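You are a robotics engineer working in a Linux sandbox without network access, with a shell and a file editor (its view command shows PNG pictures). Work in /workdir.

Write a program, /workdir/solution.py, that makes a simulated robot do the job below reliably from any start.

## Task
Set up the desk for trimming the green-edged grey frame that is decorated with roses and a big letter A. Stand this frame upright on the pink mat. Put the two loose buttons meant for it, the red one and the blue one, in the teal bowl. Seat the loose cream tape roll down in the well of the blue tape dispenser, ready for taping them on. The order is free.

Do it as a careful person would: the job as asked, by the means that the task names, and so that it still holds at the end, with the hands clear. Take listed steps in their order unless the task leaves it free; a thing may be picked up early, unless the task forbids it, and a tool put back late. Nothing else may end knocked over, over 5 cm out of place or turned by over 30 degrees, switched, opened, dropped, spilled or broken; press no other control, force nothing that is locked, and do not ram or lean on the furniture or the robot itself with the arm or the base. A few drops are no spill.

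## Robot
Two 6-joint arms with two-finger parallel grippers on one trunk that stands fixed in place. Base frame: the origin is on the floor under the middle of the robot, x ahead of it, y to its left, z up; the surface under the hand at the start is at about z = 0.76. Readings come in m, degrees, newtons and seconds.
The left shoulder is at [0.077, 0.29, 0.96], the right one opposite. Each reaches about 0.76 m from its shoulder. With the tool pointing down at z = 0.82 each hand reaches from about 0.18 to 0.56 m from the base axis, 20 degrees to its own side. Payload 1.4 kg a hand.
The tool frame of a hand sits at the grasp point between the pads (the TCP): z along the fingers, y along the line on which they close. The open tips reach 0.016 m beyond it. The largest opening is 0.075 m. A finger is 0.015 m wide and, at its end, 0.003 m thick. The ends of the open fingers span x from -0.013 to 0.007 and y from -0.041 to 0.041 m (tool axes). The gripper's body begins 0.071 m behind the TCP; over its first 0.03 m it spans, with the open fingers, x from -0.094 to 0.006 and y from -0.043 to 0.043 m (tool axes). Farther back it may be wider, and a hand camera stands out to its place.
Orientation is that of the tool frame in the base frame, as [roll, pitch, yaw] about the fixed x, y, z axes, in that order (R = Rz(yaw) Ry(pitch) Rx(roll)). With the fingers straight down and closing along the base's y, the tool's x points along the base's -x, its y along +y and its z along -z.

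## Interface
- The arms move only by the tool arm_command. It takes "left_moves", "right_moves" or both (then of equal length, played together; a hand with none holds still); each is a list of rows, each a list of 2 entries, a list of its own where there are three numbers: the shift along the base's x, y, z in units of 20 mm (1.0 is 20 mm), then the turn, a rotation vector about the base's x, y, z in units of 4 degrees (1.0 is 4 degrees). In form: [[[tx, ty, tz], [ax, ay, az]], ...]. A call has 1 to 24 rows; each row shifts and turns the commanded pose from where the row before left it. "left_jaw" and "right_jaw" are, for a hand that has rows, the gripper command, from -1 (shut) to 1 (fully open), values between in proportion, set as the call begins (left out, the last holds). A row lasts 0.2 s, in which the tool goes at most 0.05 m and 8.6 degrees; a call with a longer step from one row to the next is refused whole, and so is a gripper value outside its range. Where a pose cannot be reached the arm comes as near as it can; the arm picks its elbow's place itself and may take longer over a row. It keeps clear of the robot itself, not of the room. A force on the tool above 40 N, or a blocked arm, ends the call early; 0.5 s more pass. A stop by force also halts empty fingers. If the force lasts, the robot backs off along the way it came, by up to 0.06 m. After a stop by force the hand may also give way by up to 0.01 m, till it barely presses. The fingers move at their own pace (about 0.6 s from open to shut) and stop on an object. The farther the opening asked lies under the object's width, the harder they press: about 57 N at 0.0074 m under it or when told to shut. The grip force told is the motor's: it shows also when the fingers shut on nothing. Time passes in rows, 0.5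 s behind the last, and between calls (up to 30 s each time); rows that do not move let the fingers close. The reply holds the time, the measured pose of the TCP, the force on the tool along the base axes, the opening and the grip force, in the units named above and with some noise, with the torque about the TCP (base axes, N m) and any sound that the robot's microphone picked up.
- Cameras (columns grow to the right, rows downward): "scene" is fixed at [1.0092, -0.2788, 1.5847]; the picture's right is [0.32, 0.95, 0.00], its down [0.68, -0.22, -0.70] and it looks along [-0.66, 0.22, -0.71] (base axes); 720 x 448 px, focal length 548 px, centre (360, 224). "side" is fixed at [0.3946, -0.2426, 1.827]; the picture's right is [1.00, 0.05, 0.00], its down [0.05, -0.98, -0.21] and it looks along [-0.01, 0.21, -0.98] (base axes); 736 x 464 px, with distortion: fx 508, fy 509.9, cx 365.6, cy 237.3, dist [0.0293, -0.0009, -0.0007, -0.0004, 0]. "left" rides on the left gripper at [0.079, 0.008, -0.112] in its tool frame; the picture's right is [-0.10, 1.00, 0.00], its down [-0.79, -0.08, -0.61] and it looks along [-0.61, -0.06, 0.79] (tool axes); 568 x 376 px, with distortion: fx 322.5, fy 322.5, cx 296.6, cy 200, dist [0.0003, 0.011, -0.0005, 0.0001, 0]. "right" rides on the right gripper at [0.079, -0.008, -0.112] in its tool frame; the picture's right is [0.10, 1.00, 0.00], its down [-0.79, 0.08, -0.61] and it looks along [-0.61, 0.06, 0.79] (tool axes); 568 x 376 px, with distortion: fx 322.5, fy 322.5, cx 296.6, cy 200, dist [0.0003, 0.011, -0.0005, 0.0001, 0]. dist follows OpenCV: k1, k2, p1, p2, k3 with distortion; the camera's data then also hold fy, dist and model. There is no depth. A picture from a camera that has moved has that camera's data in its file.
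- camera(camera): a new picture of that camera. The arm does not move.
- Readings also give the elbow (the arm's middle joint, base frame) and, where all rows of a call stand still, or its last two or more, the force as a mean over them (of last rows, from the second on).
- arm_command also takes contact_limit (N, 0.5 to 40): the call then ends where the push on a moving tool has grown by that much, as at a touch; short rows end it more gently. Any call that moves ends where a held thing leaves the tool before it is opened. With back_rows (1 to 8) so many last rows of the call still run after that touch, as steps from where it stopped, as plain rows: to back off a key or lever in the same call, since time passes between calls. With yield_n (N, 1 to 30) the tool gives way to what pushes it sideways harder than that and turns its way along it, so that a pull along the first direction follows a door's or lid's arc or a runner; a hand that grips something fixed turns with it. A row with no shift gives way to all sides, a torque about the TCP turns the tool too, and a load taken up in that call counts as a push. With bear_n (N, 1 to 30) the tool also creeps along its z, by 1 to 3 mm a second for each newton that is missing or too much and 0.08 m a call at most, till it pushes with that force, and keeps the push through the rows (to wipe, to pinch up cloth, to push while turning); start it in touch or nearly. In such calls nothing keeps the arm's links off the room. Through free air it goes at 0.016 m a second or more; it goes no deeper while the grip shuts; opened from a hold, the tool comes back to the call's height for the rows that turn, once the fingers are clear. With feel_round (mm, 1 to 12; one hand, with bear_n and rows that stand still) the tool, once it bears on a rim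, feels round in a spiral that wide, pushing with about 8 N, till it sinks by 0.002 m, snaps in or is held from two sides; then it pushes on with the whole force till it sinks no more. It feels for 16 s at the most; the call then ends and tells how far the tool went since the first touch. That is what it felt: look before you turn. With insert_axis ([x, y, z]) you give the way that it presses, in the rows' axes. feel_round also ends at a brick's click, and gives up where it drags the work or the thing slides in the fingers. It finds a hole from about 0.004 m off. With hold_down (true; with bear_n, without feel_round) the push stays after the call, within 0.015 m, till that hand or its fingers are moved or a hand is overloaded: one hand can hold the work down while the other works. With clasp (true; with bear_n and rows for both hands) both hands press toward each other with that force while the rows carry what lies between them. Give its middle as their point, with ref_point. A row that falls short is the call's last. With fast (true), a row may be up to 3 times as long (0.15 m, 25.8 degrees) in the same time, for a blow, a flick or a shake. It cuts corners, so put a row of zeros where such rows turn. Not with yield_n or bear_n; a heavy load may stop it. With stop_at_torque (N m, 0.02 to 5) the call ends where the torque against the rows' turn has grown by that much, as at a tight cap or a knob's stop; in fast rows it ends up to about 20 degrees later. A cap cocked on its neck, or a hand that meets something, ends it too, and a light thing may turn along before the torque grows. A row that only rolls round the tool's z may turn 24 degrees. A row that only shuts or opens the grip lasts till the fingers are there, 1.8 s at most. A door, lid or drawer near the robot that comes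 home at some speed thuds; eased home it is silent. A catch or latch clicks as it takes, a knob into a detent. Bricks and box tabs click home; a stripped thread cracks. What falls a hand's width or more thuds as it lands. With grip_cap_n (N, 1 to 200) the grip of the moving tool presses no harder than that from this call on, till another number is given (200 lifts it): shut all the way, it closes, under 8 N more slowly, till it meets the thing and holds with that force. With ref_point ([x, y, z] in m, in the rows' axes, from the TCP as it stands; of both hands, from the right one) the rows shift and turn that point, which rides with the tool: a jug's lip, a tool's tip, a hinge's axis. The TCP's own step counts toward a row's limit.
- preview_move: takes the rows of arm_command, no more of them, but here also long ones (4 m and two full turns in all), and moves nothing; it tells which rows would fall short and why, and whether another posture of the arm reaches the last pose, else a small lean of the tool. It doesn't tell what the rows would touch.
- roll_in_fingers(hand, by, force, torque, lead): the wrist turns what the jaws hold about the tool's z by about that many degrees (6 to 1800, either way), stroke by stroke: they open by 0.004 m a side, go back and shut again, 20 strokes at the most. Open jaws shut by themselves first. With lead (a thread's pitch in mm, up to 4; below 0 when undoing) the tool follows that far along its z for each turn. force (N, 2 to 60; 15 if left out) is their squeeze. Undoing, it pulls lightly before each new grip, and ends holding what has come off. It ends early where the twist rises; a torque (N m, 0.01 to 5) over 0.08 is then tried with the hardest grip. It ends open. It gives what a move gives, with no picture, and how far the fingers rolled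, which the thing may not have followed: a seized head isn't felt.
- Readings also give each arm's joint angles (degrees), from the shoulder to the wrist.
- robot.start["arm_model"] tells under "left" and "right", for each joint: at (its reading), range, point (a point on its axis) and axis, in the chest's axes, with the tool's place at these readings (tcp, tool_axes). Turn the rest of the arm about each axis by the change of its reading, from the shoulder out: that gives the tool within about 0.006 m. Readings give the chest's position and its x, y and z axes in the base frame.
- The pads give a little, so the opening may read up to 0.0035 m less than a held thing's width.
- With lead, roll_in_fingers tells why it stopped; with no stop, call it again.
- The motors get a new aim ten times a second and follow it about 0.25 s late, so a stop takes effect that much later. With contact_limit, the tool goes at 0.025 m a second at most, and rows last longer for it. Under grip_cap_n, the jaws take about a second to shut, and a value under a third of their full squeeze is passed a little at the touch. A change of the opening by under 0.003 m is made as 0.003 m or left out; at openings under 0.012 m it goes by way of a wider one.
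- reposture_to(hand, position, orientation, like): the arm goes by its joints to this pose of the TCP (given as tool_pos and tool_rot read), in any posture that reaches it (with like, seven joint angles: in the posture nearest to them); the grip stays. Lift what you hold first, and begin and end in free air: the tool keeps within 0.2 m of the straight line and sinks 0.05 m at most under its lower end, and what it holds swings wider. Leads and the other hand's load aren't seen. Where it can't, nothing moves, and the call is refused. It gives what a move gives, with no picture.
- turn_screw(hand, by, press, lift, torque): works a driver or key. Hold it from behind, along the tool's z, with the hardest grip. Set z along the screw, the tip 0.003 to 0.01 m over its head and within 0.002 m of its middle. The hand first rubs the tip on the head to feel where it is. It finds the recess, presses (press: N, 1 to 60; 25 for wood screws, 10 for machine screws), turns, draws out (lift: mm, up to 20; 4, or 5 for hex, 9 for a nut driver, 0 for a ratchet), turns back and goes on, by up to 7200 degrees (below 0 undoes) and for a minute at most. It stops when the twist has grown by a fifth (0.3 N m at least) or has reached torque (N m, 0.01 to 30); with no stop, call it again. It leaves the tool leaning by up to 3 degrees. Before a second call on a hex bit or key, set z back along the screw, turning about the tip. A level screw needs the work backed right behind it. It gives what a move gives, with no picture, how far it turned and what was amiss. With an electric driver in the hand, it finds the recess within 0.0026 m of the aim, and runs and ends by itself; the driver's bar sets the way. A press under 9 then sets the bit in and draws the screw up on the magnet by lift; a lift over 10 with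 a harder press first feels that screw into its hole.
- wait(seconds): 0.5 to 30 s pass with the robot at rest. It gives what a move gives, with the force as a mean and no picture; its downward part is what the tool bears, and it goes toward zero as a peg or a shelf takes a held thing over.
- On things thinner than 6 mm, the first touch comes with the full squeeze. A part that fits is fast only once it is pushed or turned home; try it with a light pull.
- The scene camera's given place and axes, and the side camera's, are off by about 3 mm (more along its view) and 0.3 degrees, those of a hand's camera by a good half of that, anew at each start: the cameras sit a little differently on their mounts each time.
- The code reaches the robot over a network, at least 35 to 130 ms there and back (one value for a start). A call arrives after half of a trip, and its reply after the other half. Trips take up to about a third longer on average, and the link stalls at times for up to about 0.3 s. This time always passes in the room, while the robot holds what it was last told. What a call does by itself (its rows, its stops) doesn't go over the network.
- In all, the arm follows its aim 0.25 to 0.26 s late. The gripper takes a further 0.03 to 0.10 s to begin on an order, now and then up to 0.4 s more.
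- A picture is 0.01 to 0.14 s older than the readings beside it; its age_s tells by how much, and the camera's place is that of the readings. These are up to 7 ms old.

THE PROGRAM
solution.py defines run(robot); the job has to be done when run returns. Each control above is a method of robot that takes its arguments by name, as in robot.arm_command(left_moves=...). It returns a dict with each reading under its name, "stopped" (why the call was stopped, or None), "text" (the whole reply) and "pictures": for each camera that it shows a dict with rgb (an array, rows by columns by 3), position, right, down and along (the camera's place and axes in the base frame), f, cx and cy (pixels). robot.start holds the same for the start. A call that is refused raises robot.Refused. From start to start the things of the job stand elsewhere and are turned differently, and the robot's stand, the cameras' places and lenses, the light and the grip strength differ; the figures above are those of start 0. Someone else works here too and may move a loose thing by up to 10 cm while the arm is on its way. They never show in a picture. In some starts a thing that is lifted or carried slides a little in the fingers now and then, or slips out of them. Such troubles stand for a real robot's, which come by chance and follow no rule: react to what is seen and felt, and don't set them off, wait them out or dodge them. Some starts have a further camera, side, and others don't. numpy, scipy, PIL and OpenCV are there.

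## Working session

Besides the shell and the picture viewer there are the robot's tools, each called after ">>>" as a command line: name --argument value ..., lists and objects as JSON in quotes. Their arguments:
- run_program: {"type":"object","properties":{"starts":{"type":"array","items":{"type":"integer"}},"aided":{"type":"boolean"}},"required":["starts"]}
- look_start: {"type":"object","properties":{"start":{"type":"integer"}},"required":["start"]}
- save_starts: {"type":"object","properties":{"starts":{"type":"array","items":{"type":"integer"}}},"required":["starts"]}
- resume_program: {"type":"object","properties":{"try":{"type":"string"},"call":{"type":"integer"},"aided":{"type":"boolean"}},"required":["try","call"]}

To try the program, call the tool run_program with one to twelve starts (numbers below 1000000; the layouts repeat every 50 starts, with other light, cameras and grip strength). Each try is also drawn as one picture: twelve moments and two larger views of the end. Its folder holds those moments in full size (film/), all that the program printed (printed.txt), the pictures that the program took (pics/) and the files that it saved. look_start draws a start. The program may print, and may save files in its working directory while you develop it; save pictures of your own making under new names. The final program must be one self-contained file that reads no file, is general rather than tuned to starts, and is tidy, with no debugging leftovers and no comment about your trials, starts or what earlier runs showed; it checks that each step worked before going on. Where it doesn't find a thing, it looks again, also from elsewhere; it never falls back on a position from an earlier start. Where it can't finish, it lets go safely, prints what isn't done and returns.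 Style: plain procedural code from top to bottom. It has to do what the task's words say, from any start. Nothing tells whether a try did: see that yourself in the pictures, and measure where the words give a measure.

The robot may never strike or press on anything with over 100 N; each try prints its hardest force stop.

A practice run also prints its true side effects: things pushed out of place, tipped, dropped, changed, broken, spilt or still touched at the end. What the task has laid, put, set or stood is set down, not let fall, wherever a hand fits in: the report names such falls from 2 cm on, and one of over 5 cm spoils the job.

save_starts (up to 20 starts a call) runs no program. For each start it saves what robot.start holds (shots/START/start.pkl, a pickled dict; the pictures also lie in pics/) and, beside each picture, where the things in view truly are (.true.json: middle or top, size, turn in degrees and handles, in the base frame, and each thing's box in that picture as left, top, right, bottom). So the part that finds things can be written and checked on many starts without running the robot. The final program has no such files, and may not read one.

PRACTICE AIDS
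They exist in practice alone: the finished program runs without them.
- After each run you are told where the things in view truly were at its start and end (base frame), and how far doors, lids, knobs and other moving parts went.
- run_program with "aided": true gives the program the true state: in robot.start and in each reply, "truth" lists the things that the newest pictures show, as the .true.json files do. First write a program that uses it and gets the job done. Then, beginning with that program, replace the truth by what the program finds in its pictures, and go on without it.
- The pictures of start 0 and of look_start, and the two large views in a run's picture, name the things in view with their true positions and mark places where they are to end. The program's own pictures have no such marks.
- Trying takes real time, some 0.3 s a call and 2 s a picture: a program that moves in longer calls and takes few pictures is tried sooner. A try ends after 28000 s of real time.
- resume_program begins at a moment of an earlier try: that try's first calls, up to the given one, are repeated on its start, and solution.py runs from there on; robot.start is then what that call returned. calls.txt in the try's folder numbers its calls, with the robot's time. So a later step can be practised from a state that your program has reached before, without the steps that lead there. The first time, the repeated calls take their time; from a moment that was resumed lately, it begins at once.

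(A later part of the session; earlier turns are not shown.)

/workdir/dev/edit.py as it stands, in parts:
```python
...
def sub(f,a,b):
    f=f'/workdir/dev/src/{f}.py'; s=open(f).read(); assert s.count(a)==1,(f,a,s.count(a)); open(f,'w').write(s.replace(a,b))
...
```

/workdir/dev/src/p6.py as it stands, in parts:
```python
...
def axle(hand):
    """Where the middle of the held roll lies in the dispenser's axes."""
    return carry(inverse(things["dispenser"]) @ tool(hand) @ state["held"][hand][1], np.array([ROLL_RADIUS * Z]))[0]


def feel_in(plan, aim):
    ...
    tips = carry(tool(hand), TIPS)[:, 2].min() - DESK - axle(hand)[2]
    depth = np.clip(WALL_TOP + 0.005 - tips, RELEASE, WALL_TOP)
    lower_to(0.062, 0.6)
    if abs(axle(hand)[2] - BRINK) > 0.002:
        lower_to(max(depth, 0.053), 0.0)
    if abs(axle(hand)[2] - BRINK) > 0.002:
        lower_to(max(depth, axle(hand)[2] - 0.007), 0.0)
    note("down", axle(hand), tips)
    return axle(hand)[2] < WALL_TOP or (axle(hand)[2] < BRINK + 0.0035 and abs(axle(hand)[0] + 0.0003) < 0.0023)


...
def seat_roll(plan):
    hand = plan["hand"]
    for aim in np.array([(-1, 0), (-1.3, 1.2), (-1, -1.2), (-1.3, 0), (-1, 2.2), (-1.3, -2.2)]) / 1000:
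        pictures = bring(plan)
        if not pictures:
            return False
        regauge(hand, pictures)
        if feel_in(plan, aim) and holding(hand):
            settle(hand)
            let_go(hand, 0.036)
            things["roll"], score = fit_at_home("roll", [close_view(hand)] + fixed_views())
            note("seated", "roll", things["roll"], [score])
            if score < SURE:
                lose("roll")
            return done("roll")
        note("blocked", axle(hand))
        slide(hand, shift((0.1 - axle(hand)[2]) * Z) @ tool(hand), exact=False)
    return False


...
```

```bash
cd /workdir/dev; cp -r src src_v6; python3 - <<'E'
from edit import *
sub('p6','[(-1, 0), (-1.3, 1.2), (-1, -1.2), (-1.3, 0), (-1, 2.2), (-1.3, -2.2)]','[(-1.6, 0), (-1.8, 1.2), (-1.6, -1.2), (-1, 0), (-1.6, 2.2), (-1.8, -2.2)]')
sub('p6','abs(axle(hand)[0] + 0.0003) < 0.0023)','abs(axle(hand)[0] + 0.0008) < 0.0022)')
E
grep -n "0.0008) <\|(-1.6, 0)" src/p6.py; cp wrapper.py ../solution.py; cat wrapper.py; cat src/p2.py
```

```text
362:    return axle(hand)[2] < WALL_TOP or (axle(hand)[2] < BRINK + 0.0035 and abs(axle(hand)[0] + 0.0008) < 0.0022)
379:    for aim in np.array([(-1.6, 0), (-1.8, 1.2), (-1.6, -1.2), (-1, 0), (-1.6, 2.2), (-1.8, -2.2)]) / 1000:
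import sys; sys.path.insert(0,'/workdir/dev')
from hooks import dev_run
def run(robot): dev_run(robot)
# ---------------------------------------------------------------- pictures

CELL = 0.0015
GRID = block(np.arange(0.05, 1.0, CELL), np.arange(-0.65, 0.65, CELL), [DESK]).reshape(634, -1, 3)
FINGER = [[(0.007, 0.015, 0.003), (-0.004, 0.015, 0.003), (0.009, -0.03, 0.016), (-0.038, -0.03, 0.014)],
          [(0.009, -0.03, 0.016), (-0.038, -0.03, 0.014), (0.011, -0.072, 0.03), (-0.09, -0.066, 0.026)]]


def blur(image, sigma):
    return cv2.GaussianBlur(image, (0, 0), sigma)


def project(picture, points):
    """Pixels of points in the picture; far outside it for points that are not in front of it."""
    c = ((points - picture["pose"][:3, 3]) @ picture["pose"][:3, :3]).astype(np.float32)
    depth = np.maximum(c[..., 2], 0.005)
    x, y = np.clip(c[..., 0] / depth, -3, 3), np.clip(c[..., 1] / depth, -3, 3)
    k1, k2, p1, p2, k3 = picture["lens"]
    r2 = np.minimum(x * x + y * y, 2)
    gain = 1 + r2 * (k1 + r2 * (k2 + r2 * k3))
    u = picture["f"] * (x * gain + 2 * p1 * x * y + p2 * (r2 + 2 * x * x)) + picture["cx"]
    v = picture["fy"] * (y * gain + 2 * p2 * x * y + p1 * (r2 + 2 * y * y)) + picture["cy"]
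    return np.stack([u, v], -1).astype(np.float32)


def sample(image, pixels, smooth=cv2.INTER_LINEAR):
    """The image at the pixels (rows by columns by 2), zero outside it."""
    return cv2.remap(image, pixels, None, smooth)


def ramp(value, zero, one):
    return np.clip((value - zero) / (one - zero), 0, 1)


def hues(rgb):
    """Logarithms of red over green and of blue over green, and the brightness."""
    r, g, b = np.moveaxis(blur(rgb.astype(np.float32), 0.7) + 8, -1, 0)
    return np.log(r / g), np.log(b / g), (r + g + b) / 3 - 8


def gripper_mask(picture, hand):
    """1 where the hand's camera sees past its own gripper."""
    mask = np.ones(picture["rgb"].shape[:2], np.uint8)
    T = picture["pose"] @ inverse(arms[hand]["mount"])
    parts = [block([-0.094, 0.012], [-0.052, 0.052], [-0.068, -0.085])]
    for side in (-1, 1):
        parts += [np.array([(x, side * (gap(hand) / 2 + y), z) for x, z, thick in part for y in (0, thick)])
                  for part in FINGER]
    for part in parts:
        cv2.fillConvexPoly(mask, cv2.convexHull(np.rint(project(picture, carry(T, part))).astype(np.int32)), 0)
    return cv2.erode(mask, np.ones((9, 9), np.uint8))


def arms_mask(picture):
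    """1 where a fixed camera sees past both arms."""
    mask = np.ones(picture["rgb"].shape[:2], np.uint8)
    for hand in SIDE:
        centres, radii = arm_balls(hand, joints(hand), gap(hand))
        sizes = picture["f"] * radii / np.linalg.norm(centres - picture["pose"][:3, 3], axis=1)
        for pixel, size in zip(project(picture, centres), sizes):
            cv2.circle(mask, (int(pixel[0]), int(pixel[1])), int(size) + 2, 0, -1)
    return mask


def unpack(raw):
    u, _, vt = np.linalg.svd(np.array([raw["right"], raw["down"], raw["along"]]).T)
    lens = raw.get("dist")
    return {"rgb": np.asarray(raw["rgb"]), "pose": pose(u @ vt, raw["position"]), "f": float(raw["f"]),
            "fy": float(raw.get("fy", raw["f"])), "cx": float(raw["cx"]), "cy": float(raw["cy"]),
            "lens": [0.0] * 5 if lens is None else [float(k) for k in lens]}


def footprint(picture, points):
    """The length on the desk that one pixel covers at these points."""
    eye = picture["pose"][:3, 3]
    return ((points - eye) ** 2).sum(-1) / (eye[2] - DESK) / picture["f"]


def seen_part(picture):
    """The slice of GRID that the picture shows sharply enough."""
    coarse = GRID[::8, ::8]
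    i, j = np.nonzero(sample(picture["open"], project(picture, coarse)) * (footprint(picture, coarse) < 0.005))
    if not len(i):
        return np.s_[:32, :32]
    return np.s_[max(0, 8 * i.min() - 16):8 * i.max() + 16, max(0, 8 * j.min() - 16):8 * j.max() + 16]


def grain(picture, part):
    """The fine pattern of the desk and the mat as seen from above, and where it is valid."""
    points = GRID[part]
    pixels, size = project(picture, points), footprint(picture, points)
    r, g, b = np.moveaxis(blur(picture["rgb"].astype(np.float32), 0.8) + 1, -1, 0)
    flat = ((r > 45) & (r > 1.04 * g) & (r > 1.3 * b) & ((r > 1.9 * b) | (r > 130))).astype(np.uint8)
    flat = cv2.morphologyEx(flat, cv2.MORPH_CLOSE, np.ones((7, 7), np.uint8)) * picture["open"]
    flat = cv2.erode(flat, np.ones((3, 3), np.uint8), borderValue=0)
    valid = (sample(flat, pixels, cv2.INTER_NEAREST) * (size < 0.005)).astype(np.float32)
    light = picture["rgb"].astype(np.float32) @ np.float32([0.15, 0.7, 0.15])
    typical = np.median(size[valid > 0]) if valid.any() else CELL
    if typical < CELL:
        light = blur(light, 0.5 * CELL / typical)
    light = np.log(sample(light, pixels, cv2.INTER_CUBIC).clip(0) + 10)

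    def mean(image, sigma):
        return blur(image * valid, sigma) / (blur(valid, sigma) + 1e-4)

    detail = mean(light, 0.9) - mean(light, 3.5)
    return detail / np.sqrt(mean(detail**2, 5) + 0.008**2) * valid, valid


def add_to_map(picture):
    part = seen_part(picture)
    pattern, valid = grain(picture, part)
    weight = blur(valid, 2) * valid * (CELL / np.maximum(footprint(picture, GRID[part]), CELL)) ** 2
    total = state["weight"][part] + weight
    state["map"][part] += (pattern - state["map"][part]) * weight / (total + 1e-6)
    state["weight"][part] = total


def desk_motion(points, eye):
    """How what a camera sees at these desk points moves with a twist of the camera about its eye."""
    rays = points - eye
    slides = np.stack([axis - np.outer(rays @ axis / rays[:, 2], Z) for axis in (X, Y)], 1)
    return np.concatenate([slides, np.cross(rays[:, None], slides)], -1)


def nudge(picture, by):
    picture["pose"] = pose(twist(by)[:3, :3] @ picture["pose"][:3, :3], picture["pose"][:3, 3] + by[:3])


def match_patches(picture, reach, spread):
    """Move the picture's pose to where most of its patches agree with the map, within reach cells."""
    part, half = seen_part(picture), 12
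    pattern, valid = grain(picture, part)
    known = np.pad(state["map"], reach)[part[0].start or 0:, part[1].start or 0:]
    valid = valid * (state["weight"][part] > 0)
    corners = [(i, j) for i in range(0, len(valid) - 2 * half, half) for j in range(0, valid.shape[1] - 2 * half, half)
               if valid[i:i + 2 * half, j:j + 2 * half].mean() > 0.6]
    if len(corners) < 8:
        return
    corners = np.array(corners)[rng.permutation(len(corners))[:250]]
    wide = 2 * (half + reach)
    fits = np.array([cv2.matchTemplate(known[i:i + wide, j:j + wide], pattern[i:i + 2 * half, j:j + 2 * half],
                                       cv2.TM_CCOEFF_NORMED) for i, j in corners]).clip(0) ** 2
    motion = desk_motion(GRID[part][tuple(corners.T + half)], picture["pose"][:3, 3]) / CELL
    prior, count = np.diag(spread**-2), len(corners)

    def agreement(twists, table):
        cells = np.rint(twists @ motion.reshape(-1, 6).T).astype(int).reshape(len(twists), count, 2) + reach
        inside = ((cells >= 0) & (cells <= 2 * reach)).all(-1)
        cells = cells.clip(0, 2 * reach)
        return (table[np.arange(count), cells[..., 0], cells[..., 1]] * inside).mean(1)

    peaks = np.stack(np.unravel_index(fits.reshape(count, -1).argmax(1), fits.shape[1:]), -1) - reach
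    trust = (fits.max((1, 2)) - fits.mean((1, 2))) ** 2 + 1e-9
    picks = rng.choice(count, (3000, 3), p=trust / trust.sum())
    rows = motion[picks].reshape(-1, 6, 6).transpose(0, 2, 1)
    twists = np.linalg.solve(rows @ rows.transpose(0, 2, 1) + prior, rows @ peaks[picks].reshape(-1, 6, 1))[..., 0]
    stir = np.linalg.cholesky(np.linalg.inv(np.einsum("pab,pac->bc", motion, motion) / count + 4 * prior))
    widened = ndimage.maximum_filter(fits, (1, 3, 3))
    for step in np.repeat([1.0, 0.5, 0.25], 3):
        twists = twists[np.argsort(-agreement(twists, widened if step == 1 else fits))[:30]]
        twists = np.vstack([twists, twists[rng.integers(30, size=400)] + step * rng.normal(size=(400, 6)) @ stir.T])
    nudge(picture, twists[agreement(twists, fits).argmax()])


def register(picture, spread):
    """Lay the picture onto the map of the grain. Gives the covariance of its new pose, or None."""
    before = picture["pose"]
    if spread[3:].max() > 0.015:
        match_patches(picture, 36, spread)
    match_patches(picture, 12, spread)
    part = seen_part(picture)
    known = state["map"][part]
    for _ in range(5):
        pattern, valid = grain(picture, part)
        valid = cv2.erode(valid * (state["weight"][part] > 0), np.ones((3, 3), np.uint8))
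        energy = blur(known**2 * valid, 7) * blur(pattern**2 * valid, 7)
        weight = valid * ramp(blur(known * pattern * valid, 7) / np.sqrt(energy + 1e-4), 0.35, 0.75)
        used = weight > 0
        slope = np.stack(np.gradient((known + pattern) / 2, CELL), -1)[used]
        rows = np.einsum("pa,pab->pb", slope, desk_motion(GRID[part][used], picture["pose"][:3, 3]))
        information = rows.T * weight[used] @ rows + np.diag(spread**-2)
        nudge(picture, 1.3 * np.linalg.solve(information, rows.T * weight[used] @ (pattern - known)[used]))
    picture["quality"] = weight.sum() / max(valid.sum(), 1)
    picture["area"] = weight.sum() * CELL**2  # dev
    if picture["quality"] < 0.22 or weight.sum() * CELL**2 < 0.001:
        picture["pose"] = before
        return None
    return 20 * np.linalg.inv(information) + np.diag([0.0004] * 3 + [0.0015] * 3) ** 2


def place_hand_picture(hand, picture):
    """Find the true pose of a hand's picture, and learn the arm's error from it (a Kalman filter)."""
    arm = arms[hand]
    q = solve_joints(hand, picture["pose"] @ inverse(arm["mount"]))
    keep = np.r_[np.ones(12), np.full(6, 0.93 * np.exp(-np.linalg.norm(q - arm["seen_at"]) / 40))]
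    arm["error"], arm["seen_at"] = arm["error"] * keep, q
    arm["doubt"] = arm["doubt"] * np.outer(keep, keep) + np.diag((1 - keep**2) * ERROR_SPREAD**2)
    expected = picture["pose"] = true_pose(hand, q) @ arm["mount"]
    picture["open"] = gripper_mask(picture, hand)
    slope = difference(true_pose(hand, q, arm["error"] + 1e-4 * np.eye(18)) @ arm["mount"], expected).T / 1e-4
    doubt = slope @ arm["doubt"] @ slope.T
    noise = register(picture, 1.5 * np.sqrt(np.diag(doubt)))
    picture["placed"] = False
    if noise is not None:
        miss = difference(picture["pose"], expected)
        surprise = miss @ np.linalg.solve(doubt + noise, miss)
        picture["miss"], picture["chi"] = miss, surprise  # dev
        picture["placed"] = surprise < 35 + 400 * max(picture["quality"] - 0.6, 0)
    if picture["placed"]:
        gain, before = arm["doubt"] @ slope.T @ np.linalg.inv(doubt + noise), arm["error"]
        for _ in range(3):
            miss = difference(picture["pose"], true_pose(hand, q) @ arm["mount"])
            arm["error"] = before + gain @ (miss + slope @ (arm["error"] - before))
        arm["doubt"] = arm["doubt"] - gain @ slope @ arm["doubt"]
    picture["pose"] = true_pose(hand, q) @ arm["mount"]


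def look(camera):
    picture = unpack(state["robot"].camera(camera=camera)["pictures"][camera])
    picture["camera"] = camera  # dev
    if camera in SIDE:
        place_hand_picture(camera, picture)
    else:
        picture["pose"] = state["fixed"].get(camera, picture["pose"])
        picture["open"] = arms_mask(picture)
    return picture


def fixed_views():
    return [look(camera) for camera in state["fixed"]]
```

>>> run_program --starts '[134,23,101,111,139,161,178,184,188,210,223,236]' --aided true

```text
start 134: the program ran to its end; ended at 338 s after 194 calls; force stops 0; side effects: none; picture: runs/028_start134/film.png
truly, at the start (base frame, m): decorated letter frame middle [0.336, 0.239, 0.829], turned 18.0 degrees; pink craft mat middle [0.658, 0.0, 0.761], turned -103.0 degrees; button middle [0.334, -0.02, 0.762], turned -178.0 degrees; bead bowl middle [0.358, -0.29, 0.783], turned 33.0 degrees; button middle [0.261, -0.033, 0.762], turned -79.0 degrees; tape roll middle [0.482, 0.046, 0.785], turned 3.0 degrees; tape dispenser well top [0.457, -0.06, 0.77], turned -90.0 degrees; hole press lever middle [0.566, -0.41, 0.895], turned to -0.0 degrees (shut 0.0, open 30.0); tape strip middle [0.415, -0.06, 0.816], turned -90.0 degrees; chipboard scrap middle [0.532, -0.329, 0.761], turned -20.0 degrees; tape dispenser middle [0.45, -0.06, 0.788], turned -90.0 degrees; chipboard scrap middle [0.54, -0.201, 0.761], turned -65.0 degrees; hole press pin middle [0.615, -0.41, 0.83], slid to -0.0 (shut 0.0, open 0.022); self-adhesive rose middle [0.62, -0.28, 0.766], turned -16.0 degrees; hole press middle [0.603, -0.41, 0.81], turned -90.0 degrees; middle desk drawer middle [0.431, 0.0, 0.653], slid to 0.0 (shut 0.0, open 0.32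)
truly, at the end (base frame, m): decorated letter frame middle [0.653, 0.054, 0.831], turned 70.0 degrees; pink craft mat middle [0.658, 0.0, 0.761], turned -103.0 degrees; bead bowl middle [0.358, -0.29, 0.783], turned 33.0 degrees; button middle [0.358, -0.291, 0.772], turned 177.0 degrees; tape roll middle [0.458, -0.06, 0.795], turned -90.0 degrees; tape dispenser well top [0.457, -0.06, 0.77], turned -90.0 degrees; hole press lever middle [0.566, -0.41, 0.895], turned to -0.0 degrees (shut 0.0, open 30.0); embosser crank middle [0.543, -0.69, 0.872], turned to 0.0 degrees (shut 0.0, open 720.0)
truly, parts that move: hole press lever turns from 0 (shut) to 30 (open) degrees: -0 at the start, -0 to -0 on the way, -0 at the end; hole press pin slides from 0 (shut) to 22 (open) mm: -0 at the start, -0 to -0 on the way, -0 at the end; middle desk drawer slides from 0 (shut) to 320 (open) mm: 0 at the start, 0 to 0 on the way, 0 at the end; embosser crank turns from 0 (shut) to 720 (open) degrees: 0 at the start, 0 to 0 on the way, 0 at the end; frame strut turns from 0 (shut) to 60 (open) degrees: 59.5 at the start, 59.5 to 59.9 on the way, 59.7 at the end; left desk drawer slides from 0 (shut) to 320 (open) mm: 0 at the start, 0 to 0 on the way, 0 at the end
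Done.

start 23: the program ran to its end; ended at 392 s after 254 calls; force stops 0; side effects: none; picture: runs/028_start23/film.png
truly, at the start (base frame, m): decorated letter frame middle [0.319, 0.122, 0.829], turned 94.0 degrees; pink craft mat middle [0.748, 0.183, 0.761], turned -58.0 degrees; button middle [0.558, -0.11, 0.762], turned -16.0 degrees; bead bowl middle [0.709, -0.238, 0.783], turned 63.0 degrees; button middle [0.508, -0.09, 0.762], turned 109.0 degrees; tape roll middle [0.513, 0.071, 0.785], turned 84.0 degrees; tape dispenser well top [0.649, -0.002, 0.77], turned -45.0 degrees; frame strut middle [0.272, 0.114, 0.8], turned to 59.5 degrees (shut 0.0, open 60.0); ink pad middle [0.467, 0.368, 0.768], turned -45.0 degrees; rubber stamp middle [0.361, 0.417, 0.774], turned -45.0 degrees; tape strip middle [0.619, -0.032, 0.816], turned -45.0 degrees; rubber stamp middle [0.4, 0.456, 0.774], turned -40.0 degrees; tape dispenser middle [0.643, -0.007, 0.788], turned -45.0 degrees
truly, at the end (base frame, m): decorated letter frame middle [0.699, 0.226, 0.831], turned 122.0 degrees; pink craft mat middle [0.748, 0.183, 0.761], turned -58.0 degrees; button middle [0.711, -0.238, 0.772], turned -154.0 degrees; bead bowl middle [0.708, -0.238, 0.783], turned 63.0 degrees; button middle [0.717, -0.238, 0.769], turned 111.0 degrees; tape roll middle [0.648, -0.001, 0.795], turned 137.0 degrees; tape dispenser well top [0.649, -0.002, 0.77], turned -45.0 degrees; wooden plaque middle [0.286, 0.513, 0.766], turned -42.0 degrees; sanding block middle [0.184, 0.608, 0.775], turned 45.0 degrees; paint dauber middle [0.371, 0.598, 0.801], turned -45.0 degrees; rubber stamp middle [0.361, 0.417, 0.774], turned -45.0 degrees; rubber stamp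 middle [0.4, 0.456, 0.774], turned -40.0 degrees; sponge middle [0.113, 0.693, 0.776]; bead jar lid middle [0.481, 0.707, 0.849], turned -45.0 degrees; paint palette middle [0.453, 0.552, 0.765], turned -45.0 degrees
truly, parts that move: frame strut turns from 0 (shut) to 60 (open) degrees: 59.5 at the start, 58.7 to 59.9 on the way, 58.7 at the end; middle desk drawer slides from 0 (shut) to 320 (open) mm: 0 at the start, 0 to 0 on the way, 0 at the end; left desk drawer slides from 0 (shut) to 320 (open) mm: 0 at the start, 0 to 0 on the way, 0 at the end; trinket box lid turns from 0 (shut) to 105 (open) degrees: -0 at the start, -0 to -0 on the way, -0 at the end; hole press lever turns from 0 (shut) to 30 (open) degrees: -0 at the start, -0 to -0 on the way, -0 at the end; hole press pin slides from 0 (shut) to 22 (open) mm: -0 at the start, -0 to -0 on the way, -0 at the end
Done.

start 101: the program ran to its end; ended at 326 s after 226 calls; force stops 0; side effects: none; picture: runs/028_start101/film.png
truly, at the start (base frame, m): decorated letter frame middle [0.425, 0.215, 0.829], turned -179.0 degrees; pink craft mat middle [0.658, 0.0, 0.761], turned -103.0 degrees; button middle [0.348, 0.126, 0.762], turned -154.0 degrees; bead bowl middle [0.402, -0.335, 0.783], turned 166.0 degrees; button middle [0.295, -0.116, 0.762], turned -7.0 degrees; tape roll middle [0.414, 0.086, 0.785], turned -14.0 degrees; tape dispenser well top [0.457, -0.06, 0.77], turned -90.0 degrees; tape strip middle [0.415, -0.06, 0.816], turned -90.0 degrees; tape dispenser middle [0.45, -0.06, 0.788], turned -90.0 degrees; chipboard scrap middle [0.54, -0.201, 0.761], turned -65.0 degrees; rubber stamp middle [0.55, 0.44, 0.774], turned -90.0 degrees; chipboard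 scrap middle [0.532, -0.329, 0.761], turned -20.0 degrees; hole press lever middle [0.566, -0.41, 0.895], turned to -0.0 degrees (shut 0.0, open 30.0); frame strut middle [0.43, 0.167, 0.8], turned to 59.5 degrees (shut 0.0, open 60.0); wooden plaque middle [0.565, 0.56, 0.766], turned -87.0 degrees; ink pad middle [0.59, 0.33, 0.768], turned -90.0 degrees
truly, at the end (base frame, m): decorated letter frame middle [0.633, 0.052, 0.831], turned 140.0 degrees; pink craft mat middle [0.658, 0.0, 0.761], turned -103.0 degrees; bead bowl middle [0.402, -0.335, 0.783], turned 166.0 degrees; button middle [0.404, -0.335, 0.772], turned 7.0 degrees; tape roll middle [0.458, -0.061, 0.795], turned -91.0 degrees; tape dispenser well top [0.457, -0.06, 0.77], turned -90.0 degrees; hole press lever middle [0.566, -0.41, 0.895], turned to -0.0 degrees (shut 0.0, open 30.0); embosser crank middle [0.543, -0.69, 0.872], turned to 0.0 degrees (shut 0.0, open 720.0)
truly, parts that move: hole press lever turns from 0 (shut) to 30 (open) degrees: -0 at the start, -0 to -0 on the way, -0 at the end; frame strut turns from 0 (shut) to 60 (open) degrees: 59.5 at the start, 59.4 to 59.9 on the way, 59.4 at the end; embosser crank turns from 0 (shut) to 720 (open) degrees: 0 at the start, 0 to 0 on the way, 0 at the end; middle desk drawer slides from 0 (shut) to 320 (open) mm: 0 at the start, 0 to 0 on the way, 0 at the end; hole press pin slides from 0 (shut) to 22 (open) mm: -0 at the start, -0 to -0 on the way, -0 at the end
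Done.

start 111: the program ran to its end; ended at 468 s after 309 calls; force stops 0; side effects: none; picture: runs/028_start111/film.png
truly, at the start (base frame, m): decorated letter frame middle [0.308, 0.086, 0.829], turned 43.0 degrees; pink craft mat middle [0.678, 0.183, 0.761], turned -58.0 degrees; button middle [0.46, -0.013, 0.762], turned 32.0 degrees; bead bowl middle [0.675, -0.24, 0.783], turned 35.0 degrees; button middle [0.528, -0.092, 0.762], turned 157.0 degrees; tape roll middle [0.491, 0.13, 0.785], turned 46.0 degrees; tape dispenser well top [0.578, -0.002, 0.77], turned -45.0 degrees; frame strut middle [0.272, 0.118, 0.8], turned to 59.5 degrees (shut 0.0, open 60.0); tape strip middle [0.548, -0.032, 0.816], turned -45.0 degrees; ink pad middle [0.396, 0.368, 0.768], turned -45.0 degrees; tape dispenser middle [0.573, -0.007, 0.788], turned -45.0 degrees; rubber stamp middle [0.29, 0.417, 0.774], turned -45.0 degrees; rubber stamp middle [0.329, 0.456, 0.774], turned -40.0 degrees; middle desk drawer middle [0.517, 0.022, 0.653], slid to 0.0 (shut 0.0, open 0.32)
truly, at the end (base frame, m): decorated letter frame middle [0.638, 0.224, 0.831], turned 121.0 degrees; pink craft mat middle [0.678, 0.183, 0.761], turned -58.0 degrees; button middle [0.674, -0.24, 0.772], turned 36.0 degrees; bead bowl middle [0.675, -0.24, 0.783], turned 35.0 degrees; button middle [0.681, -0.241, 0.769], turned 98.0 degrees; tape roll middle [0.579, -0.002, 0.795], turned 135.0 degrees; tape dispenser well top [0.578, -0.002, 0.77], turned -45.0 degrees; wooden plaque middle [0.215, 0.513, 0.766], turned -42.0 degrees; rubber stamp middle [0.29, 0.417, 0.774], turned -45.0 degrees; rubber stamp middle [0.329, 0.456, 0.774], turned -40.0 degrees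; sanding block middle [0.113, 0.608, 0.775], turned 45.0 degrees; paint palette middle [0.382, 0.552, 0.765], turned -45.0 degrees; ink pad middle [0.396, 0.368, 0.768], turned -45.0 degrees; chipboard card middle [0.488, 0.467, 0.761], turned -49.0 degrees
truly, parts that move: frame strut turns from 0 (shut) to 60 (open) degrees: 59.5 at the start, 59.4 to 59.9 on the way, 59.4 at the end; middle desk drawer slides from 0 (shut) to 320 (open) mm: 0 at the start, 0 to 0 on the way, 0 at the end; left desk drawer slides from 0 (shut) to 320 (open) mm: 0 at the start, 0 to 0 on the way, 0 at the end; pencil box lid turns from 0 (shut) to 100 (open) degrees: -0 at the start, -0 to -0 on the way, -0 at the end; trinket box lid turns from 0 (shut) to 105 (open) degrees: -0 at the start, -0 to -0 on the way, -0 at the end; hole press lever turns from 0 (shut) to 30 (open) degrees: -0 at the start, -0 to -0 on the way, -0 at the end; hole press pin slides from 0 (shut) to 22 (open) mm: -0 at the start, -0 to -0 on the way, -0 at the end
Done.

start 139: the program ran to its end; ended at 388 s after 251 calls; force stops 0; side effects: none; picture: runs/028_start139/film.png
truly, at the start (base frame, m): decorated letter frame middle [0.42, 0.227, 0.829], turned -42.0 degrees; pink craft mat middle [0.708, 0.0, 0.761], turned -103.0 degrees; button middle [0.341, -0.034, 0.762], turned -65.0 degrees; bead bowl middle [0.485, -0.323, 0.783], turned -14.0 degrees; button middle [0.345, -0.09, 0.762], turned -45.0 degrees; tape roll middle [0.427, 0.069, 0.785], turned -98.0 degrees; tape dispenser well top [0.507, -0.06, 0.77], turned -90.0 degrees; tape strip middle [0.465, -0.06, 0.816], turned -90.0 degrees; tape dispenser middle [0.5, -0.06, 0.788], turned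 -90.0 degrees; frame strut middle [0.449, 0.265, 0.8], turned to 59.5 degrees (shut 0.0, open 60.0); chipboard scrap middle [0.59, -0.201, 0.761], turned -65.0 degrees; rubber stamp middle [0.6, 0.44, 0.774], turned -90.0 degrees; chipboard scrap middle [0.582, -0.33, 0.761], turned -20.0 degrees; left desk drawer middle [0.482, 0.55, 0.653], slid to 0.0 (shut 0.0, open 0.32); middle desk drawer middle [0.481, 0.0, 0.653], slid to 0.0 (shut 0.0, open 0.32); hole press lever middle [0.616, -0.41, 0.895], turned to -0.0 degrees (shut 0.0, open 30.0)
truly, at the end (base frame, m): decorated letter frame middle [0.681, 0.026, 0.831], turned 9.0 degrees; pink craft mat middle [0.708, 0.0, 0.761], turned -103.0 degrees; bead bowl middle [0.485, -0.323, 0.783], turned -14.0 degrees; button middle [0.484, -0.325, 0.772], turned -30.0 degrees; tape roll middle [0.508, -0.06, 0.795], turned 90.0 degrees; tape dispenser well top [0.507, -0.06, 0.77], turned -90.0 degrees
truly, parts that move: frame strut turns from 0 (shut) to 60 (open) degrees: 59.5 at the start, 59.4 to 59.5 on the way, 59.5 at the end; left desk drawer slides from 0 (shut) to 320 (open) mm: 0 at the start, 0 to 0 on the way, 0 at the end; middle desk drawer slides from 0 (shut) to 320 (open) mm: 0 at the start, 0 to 0 on the way, 0 at the end; hole press lever turns from 0 (shut) to 30 (open) degrees: -0 at the start, -0 to -0 on the way, -0 at the end; hole press pin slides from 0 (shut) to 22 (open) mm: -0 at the start, -0 to -0 on the way, -0 at the end
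Done.

start 161: the program ran to its end; ended at 924 s after 413 calls; force stops 0; side effects: letter frame tipped; picture: runs/028_start161/film.png
truly, at the start (base frame, m): decorated letter frame middle [0.308, 0.086, 0.829], turned 43.0 degrees; pink craft mat middle [0.678, 0.183, 0.761], turned -58.0 degrees; button middle [0.46, -0.013, 0.762], turned 32.0 degrees; bead bowl middle [0.675, -0.24, 0.783], turned 35.0 degrees; button middle [0.528, -0.092, 0.762], turned 157.0 degrees; tape roll middle [0.491, 0.129, 0.785], turned 46.0 degrees; tape dispenser well top [0.578, -0.002, 0.77], turned -45.0 degrees; frame strut middle [0.272, 0.118, 0.8], turned to 59.5 degrees (shut 0.0, open 60.0); tape strip middle [0.548, -0.032, 0.816], turned -45.0 degrees; ink pad middle [0.396, 0.368, 0.768], turned -45.0 degrees; tape dispenser middle [0.573, -0.007, 0.788], turned -45.0 degrees; rubber stamp middle [0.29, 0.417, 0.774], turned -45.0 degrees; rubber stamp middle [0.329, 0.456, 0.774], turned -40.0 degrees; middle desk drawer middle [0.517, 0.022, 0.653], slid to 0.0 (shut 0.0, open 0.32); chipboard card middle [0.488, 0.467, 0.761], turned -49.0 degrees
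truly, at the end (base frame, m): decorated letter frame middle [0.685, 0.085, 0.829], turned -8.0 degrees; pink craft mat middle [0.678, 0.183, 0.761], turned -58.0 degrees; bead bowl middle [0.675, -0.24, 0.783], turned 35.0 degrees; button middle [0.678, -0.242, 0.772], turned 104.0 degrees; tape roll middle [0.578, -0.003, 0.795], turned 134.0 degrees; tape dispenser well top [0.579, -0.002, 0.77], turned -46.0 degrees; paint dauber middle [0.301, 0.598, 0.801], turned -45.0 degrees; wooden plaque middle [0.216, 0.513, 0.766], turned -42.0 degrees; rubber stamp middle [0.29, 0.417, 0.774], turned -45.0 degrees; rubber stamp middle [0.329, 0.456, 0.774], turned -40.0 degrees; bead jar lid middle [0.41, 0.707, 0.849], turned -45.0 degrees; sanding block middle [0.113, 0.608, 0.775], turned 45.0 degrees; paint palette middle [0.382, 0.552, 0.765], turned -45.0 degrees; ink pad middle [0.396, 0.368, 0.768], turned -45.0 degrees; bead jar middle [0.41, 0.707, 0.806], turned -45.0 degrees; sponge middle [0.042, 0.693, 0.776]
truly, parts that move: frame strut turns from 0 (shut) to 60 (open) degrees: 59.5 at the start, 55.8 to 59.9 on the way, 55.8 at the end; middle desk drawer slides from 0 (shut) to 320 (open) mm: 0 at the start, 0 to 0 on the way, 0 at the end; hole press lever turns from 0 (shut) to 30 (open) degrees: -0 at the start, -0 to -0 on the way, -0 at the end; hole press pin slides from 0 (shut) to 22 (open) mm: -0 at the start, -0 to -0 on the way, -0 at the end; trinket box lid turns from 0 (shut) to 105 (open) degrees: -0 at the start, -0 to -0 on the way, -0 at the end
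Not done: the frame does not stand on the mat.

start 178: the program ran to its end; ended at 366 s after 245 calls; force stops 0; side effects: none; picture: runs/028_start178/film.png
truly, at the start (base frame, m): decorated letter frame middle [0.44, 0.295, 0.829], turned 37.0 degrees; pink craft mat middle [0.708, -0.05, 0.761], turned -103.0 degrees; button middle [0.405, 0.102, 0.762], turned 173.0 degrees; bead bowl middle [0.447, -0.364, 0.783], turned 129.0 degrees; button middle [0.31, -0.268, 0.762], turned 83.0 degrees; tape roll middle [0.414, 0.003, 0.785], turned -130.0 degrees; tape dispenser well top [0.507, -0.11, 0.77], turned -90.0 degrees; tape strip middle [0.465, -0.11, 0.816], turned -90.0 degrees; frame strut middle [0.408, 0.33, 0.8], turned to 59.5 degrees (shut 0.0, open 60.0); tape dispenser middle [0.5, -0.11, 0.788], turned -90.0 degrees; chipboard scrap middle [0.59, -0.251, 0.761], turned -65.0 degrees; rubber stamp middle [0.6, 0.39, 0.774], turned -90.0 degrees; middle desk drawer middle [0.481, -0.05, 0.653], slid to 0.0 (shut 0.0, open 0.32); left desk drawer middle [0.482, 0.5, 0.653], slid to 0.0 (shut 0.0, open 0.32); wooden plaque middle [0.615, 0.51, 0.766], turned -87.0 degrees; rubber stamp middle [0.655, 0.39, 0.774], turned -85.0 degrees
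truly, at the end (base frame, m): decorated letter frame middle [0.678, -0.028, 0.831], turned 10.0 degrees; pink craft mat middle [0.708, -0.05, 0.761], turned -103.0 degrees; button middle [0.445, -0.367, 0.769], turned -68.0 degrees; bead bowl middle [0.447, -0.364, 0.783], turned 129.0 degrees; button middle [0.451, -0.366, 0.772], turned 173.0 degrees; tape roll middle [0.508, -0.11, 0.795], turned -90.0 degrees; tape dispenser well top [0.507, -0.11, 0.77], turned -90.0 degrees
truly, parts that move: frame strut turns from 0 (shut) to 60 (open) degrees: 59.5 at the start, 59.4 to 59.5 on the way, 59.4 at the end; middle desk drawer slides from 0 (shut) to 320 (open) mm: 0 at the start, 0 to 0 on the way, 0 at the end; left desk drawer slides from 0 (shut) to 320 (open) mm: 0 at the start, 0 to 0 on the way, 0 at the end; hole press lever turns from 0 (shut) to 30 (open) degrees: -0 at the start, -0 to -0 on the way, -0 at the end; hole press pin slides from 0 (shut) to 22 (open) mm: -0 at the start, -0 to -0 on the way, -0 at the end
Done.

start 184: the program ran to its end; ended at 328 s after 194 calls; force stops 0; side effects: none; picture: runs/028_start184/film.png
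truly, at the start (base frame, m): decorated letter frame middle [0.336, 0.239, 0.829], turned 18.0 degrees; pink craft mat middle [0.658, 0.0, 0.761], turned -103.0 degrees; button middle [0.334, -0.02, 0.762], turned -178.0 degrees; bead bowl middle [0.358, -0.29, 0.783], turned 33.0 degrees; button middle [0.261, -0.033, 0.762], turned -79.0 degrees; tape roll middle [0.482, 0.046, 0.785], turned 3.0 degrees; tape dispenser well top [0.457, -0.06, 0.77], turned -90.0 degrees; tape strip middle [0.415, -0.06, 0.816], turned -90.0 degrees; frame strut middle [0.317, 0.283, 0.8], turned to 59.5 degrees (shut 0.0, open 60.0); hole press lever middle [0.566, -0.41, 0.895], turned to -0.0 degrees (shut 0.0, open 30.0); tape dispenser middle [0.45, -0.06, 0.788], turned -90.0 degrees; chipboard scrap middle [0.532, -0.329, 0.761], turned -20.0 degrees; chipboard scrap middle [0.54, -0.201, 0.761], turned -65.0 degrees; hole press pin middle [0.615, -0.41, 0.83], slid to -0.0 (shut 0.0, open 0.022); self-adhesive rose middle [0.62, -0.28, 0.766], turned -16.0 degrees; middle desk drawer middle [0.431, 0.0, 0.653], slid to 0.0 (shut 0.0, open 0.32)
truly, at the end (base frame, m): decorated letter frame middle [0.65, 0.047, 0.831], turned 78.0 degrees; pink craft mat middle [0.658, 0.0, 0.761], turned -103.0 degrees; button middle [0.36, -0.292, 0.769], turned 167.0 degrees; bead bowl middle [0.358, -0.29, 0.783], turned 33.0 degrees; button middle [0.357, -0.291, 0.772], turned -65.0 degrees; tape roll middle [0.458, -0.061, 0.795], turned -90.0 degrees; tape dispenser well top [0.457, -0.06, 0.77], turned -90.0 degrees; hole press lever middle [0.566, -0.41, 0.895], turned to -0.0 degrees (shut 0.0, open 30.0); embosser crank middle [0.543, -0.69, 0.872], turned to 0.0 degrees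 (shut 0.0, open 720.0)
truly, parts that move: frame strut turns from 0 (shut) to 60 (open) degrees: 59.5 at the start, 59.5 to 59.9 on the way, 59.8 at the end; hole press lever turns from 0 (shut) to 30 (open) degrees: -0 at the start, -0 to -0 on the way, -0 at the end; hole press pin slides from 0 (shut) to 22 (open) mm: -0 at the start, -0 to -0 on the way, -0 at the end; middle desk drawer slides from 0 (shut) to 320 (open) mm: 0 at the start, 0 to 0 on the way, 0 at the end; embosser crank turns from 0 (shut) to 720 (open) degrees: 0 at the start, 0 to 0 on the way, 0 at the end; left desk drawer slides from 0 (shut) to 320 (open) mm: 0 at the start, 0 to 0 on the way, 0 at the end
Done.

start 188: the program ran to its end; ended at 335 s after 229 calls; force stops 0; side effects: none; picture: runs/028_start188/film.png
truly, at the start (base frame, m): decorated letter frame middle [0.35, 0.142, 0.829], turned -88.0 degrees; pink craft mat middle [0.607, 0.183, 0.761], turned -58.0 degrees; button middle [0.244, 0.064, 0.762], turned -58.0 degrees; bead bowl middle [0.564, -0.231, 0.783], turned 150.0 degrees; button middle [0.446, -0.144, 0.762], turned -179.0 degrees; tape roll middle [0.46, 0.05, 0.785], turned -35.0 degrees; tape dispenser well top [0.507, -0.002, 0.77], turned -45.0 degrees; frame strut middle [0.397, 0.148, 0.8], turned to 59.5 degrees (shut 0.0, open 60.0); tape strip middle [0.477, -0.032, 0.816], turned -45.0 degrees; tape dispenser middle [0.502, -0.007, 0.788], turned -45.0 degrees; ink pad middle [0.325, 0.368, 0.768], turned -45.0 degrees; rubber stamp middle [0.219, 0.417, 0.774], turned -45.0 degrees; rubber stamp middle [0.258, 0.456, 0.774], turned -40.0 degrees; middle desk drawer middle [0.447, 0.022, 0.653], slid to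 0.0 (shut 0.0, open 0.32); chipboard card middle [0.417, 0.467, 0.761], turned -49.0 degrees; sequin pot lid middle [0.666, 0.173, 0.778], turned -45.0 degrees
truly, at the end (base frame, m): decorated letter frame middle [0.605, 0.142, 0.83], turned -159.0 degrees; pink craft mat middle [0.607, 0.183, 0.761], turned -58.0 degrees; bead bowl middle [0.564, -0.231, 0.783], turned 150.0 degrees; button middle [0.566, -0.234, 0.772], turned -75.0 degrees; tape roll middle [0.508, -0.002, 0.795], turned -45.0 degrees; tape dispenser well top [0.507, -0.002, 0.77], turned -45.0 degrees; paint dauber middle [0.23, 0.598, 0.801], turned -45.0 degrees; rubber stamp middle [0.258, 0.456, 0.774], turned -40.0 degrees; rubber stamp middle [0.219, 0.417, 0.774], turned -45.0 degrees; wooden plaque middle [0.145, 0.513, 0.766], turned -42.0 degrees; paint palette middle [0.311, 0.552, 0.765], turned -45.0 degrees; bead jar middle [0.339, 0.707, 0.806], turned -45.0 degrees; ink pad middle [0.325, 0.368, 0.768], turned -45.0 degrees; chipboard card middle [0.417, 0.467, 0.761], turned -49.0 degrees
truly, parts that move: frame strut turns from 0 (shut) to 60 (open) degrees: 59.5 at the start, 59.5 to 59.9 on the way, 59.8 at the end; middle desk drawer slides from 0 (shut) to 320 (open) mm: 0 at the start, 0 to 0 on the way, 0 at the end; trinket box lid turns from 0 (shut) to 105 (open) degrees: -0 at the start, -0 to -0 on the way, -0 at the end; hole press lever turns from 0 (shut) to 30 (open) degrees: -0 at the start, -0 to -0 on the way, -0 at the end; hole press pin slides from 0 (shut) to 22 (open) mm: -0 at the start, -0 to -0 on the way, -0 at the end
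Done.

start 210: the program ran to its end; ended at 521 s after 292 calls; force stops 0; side effects: none; picture: runs/028_start210/film.png
truly, at the start (base frame, m): decorated letter frame middle [0.445, 0.241, 0.829], turned -105.0 degrees; pink craft mat middle [0.708, 0.0, 0.761], turned -103.0 degrees; button middle [0.404, -0.05, 0.762], turned 95.0 degrees; bead bowl middle [0.442, -0.325, 0.783], turned 100.0 degrees; button middle [0.299, -0.203, 0.762], turned -93.0 degrees; tape roll middle [0.474, 0.018, 0.785], turned -5.0 degrees; tape dispenser well top [0.507, -0.06, 0.77], turned -90.0 degrees; tape strip middle [0.465, -0.06, 0.816], turned -90.0 degrees; frame strut middle [0.492, 0.233, 0.8], turned to 59.5 degrees (shut 0.0, open 60.0); tape dispenser middle [0.5, -0.06, 0.788], turned -90.0 degrees; rubber stamp middle [0.6, 0.44, 0.774], turned -90.0 degrees; left desk drawer middle [0.482, 0.55, 0.653], slid to 0.0 (shut 0.0, open 0.32); chipboard scrap middle [0.59, -0.201, 0.761], turned -65.0 degrees; wooden plaque middle [0.615, 0.56, 0.766], turned -87.0 degrees; ink pad middle [0.64, 0.33, 0.768], turned -90.0 degrees; hole press lever middle [0.616, -0.41, 0.895], turned to -0.0 degrees (shut 0.0, open 30.0)
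truly, at the end (base frame, m): decorated letter frame middle [0.687, 0.035, 0.831], turned 149.0 degrees; pink craft mat middle [0.711, -0.001, 0.761], turned -104.0 degrees; button middle [0.441, -0.326, 0.769], turned 49.0 degrees; bead bowl middle [0.442, -0.325, 0.783], turned 100.0 degrees; button middle [0.45, -0.326, 0.772], turned -1.0 degrees; tape roll middle [0.508, -0.059, 0.795], turned -90.0 degrees; tape dispenser well top [0.507, -0.06, 0.77], turned -90.0 degrees
truly, parts that move: frame strut turns from 0 (shut) to 60 (open) degrees: 59.5 at the start, 57.9 to 59.9 on the way, 57.9 at the end; left desk drawer slides from 0 (shut) to 320 (open) mm: 0 at the start, 0 to 0 on the way, 0 at the end; hole press lever turns from 0 (shut) to 30 (open) degrees: -0 at the start, -0 to -0 on the way, -0 at the end; hole press pin slides from 0 (shut) to 22 (open) mm: -0 at the start, -0 to -0 on the way, -0 at the end; middle desk drawer slides from 0 (shut) to 320 (open) mm: 0 at the start, 0 to 0 on the way, 0 at the end
Not done: the red button is not in the bowl.

start 223: the program ran to its end; ended at 387 s after 248 calls; force stops 0; side effects: none; picture: runs/028_start223/film.png
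truly, at the start (base frame, m): decorated letter frame middle [0.319, 0.122, 0.829], turned 94.0 degrees; pink craft mat middle [0.748, 0.183, 0.761], turned -58.0 degrees; button middle [0.558, -0.11, 0.762], turned -16.0 degrees; bead bowl middle [0.709, -0.238, 0.783], turned 63.0 degrees; button middle [0.508, -0.09, 0.762], turned 109.0 degrees; tape roll middle [0.513, 0.071, 0.785], turned 84.0 degrees; tape dispenser well top [0.649, -0.002, 0.77], turned -45.0 degrees; wooden plaque middle [0.286, 0.513, 0.766], turned -42.0 degrees; rubber stamp middle [0.361, 0.417, 0.774], turned -45.0 degrees; rubber stamp middle [0.4, 0.456, 0.774], turned -40.0 degrees; paint dauber middle [0.371, 0.598, 0.801], turned -45.0 degrees; sanding block middle [0.184, 0.608, 0.775], turned 45.0 degrees; frame strut middle [0.272, 0.114, 0.8], turned to 59.5 degrees (shut 0.0, open 60.0); paint palette middle [0.453, 0.552, 0.765], turned -45.0 degrees; ink pad middle [0.467, 0.368, 0.768], turned -45.0 degrees; left desk drawer middle [0.199, 0.411, 0.653], slid to 0.0 (shut 0.0, open 0.32)
truly, at the end (base frame, m): decorated letter frame middle [0.703, 0.224, 0.831], turned 121.0 degrees; pink craft mat middle [0.748, 0.183, 0.761], turned -58.0 degrees; button middle [0.708, -0.239, 0.772], turned 39.0 degrees; bead bowl middle [0.709, -0.238, 0.783], turned 63.0 degrees; tape roll middle [0.649, -0.002, 0.795], turned 136.0 degrees; tape dispenser well top [0.649, -0.002, 0.77], turned -45.0 degrees; wooden plaque middle [0.286, 0.513, 0.766], turned -42.0 degrees; sanding block middle [0.184, 0.608, 0.775], turned 45.0 degrees; paint dauber middle [0.371, 0.598, 0.801], turned -45.0 degrees; rubber stamp middle [0.361, 0.417, 0.774], turned -45.0 degrees; rubber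 stamp middle [0.4, 0.456, 0.774], turned -40.0 degrees; sponge middle [0.113, 0.693, 0.776]; paint palette middle [0.453, 0.552, 0.765], turned -45.0 degrees
truly, parts that move: frame strut turns from 0 (shut) to 60 (open) degrees: 59.5 at the start, 58.2 to 59.9 on the way, 58.2 at the end; left desk drawer slides from 0 (shut) to 320 (open) mm: 0 at the start, 0 to 0 on the way, 0 at the end; middle desk drawer slides from 0 (shut) to 320 (open) mm: 0 at the start, 0 to 0 on the way, 0 at the end; trinket box lid turns from 0 (shut) to 105 (open) degrees: -0 at the start, -0 to -0 on the way, -0 at the end; hole press lever turns from 0 (shut) to 30 (open) degrees: -0 at the start, -0 to -0 on the way, -0 at the end; hole press pin slides from 0 (shut) to 22 (open) mm: -0 at the start, -0 to -0 on the way, -0 at the end
Done.

start 236: the simulator could not run this start; take another
```

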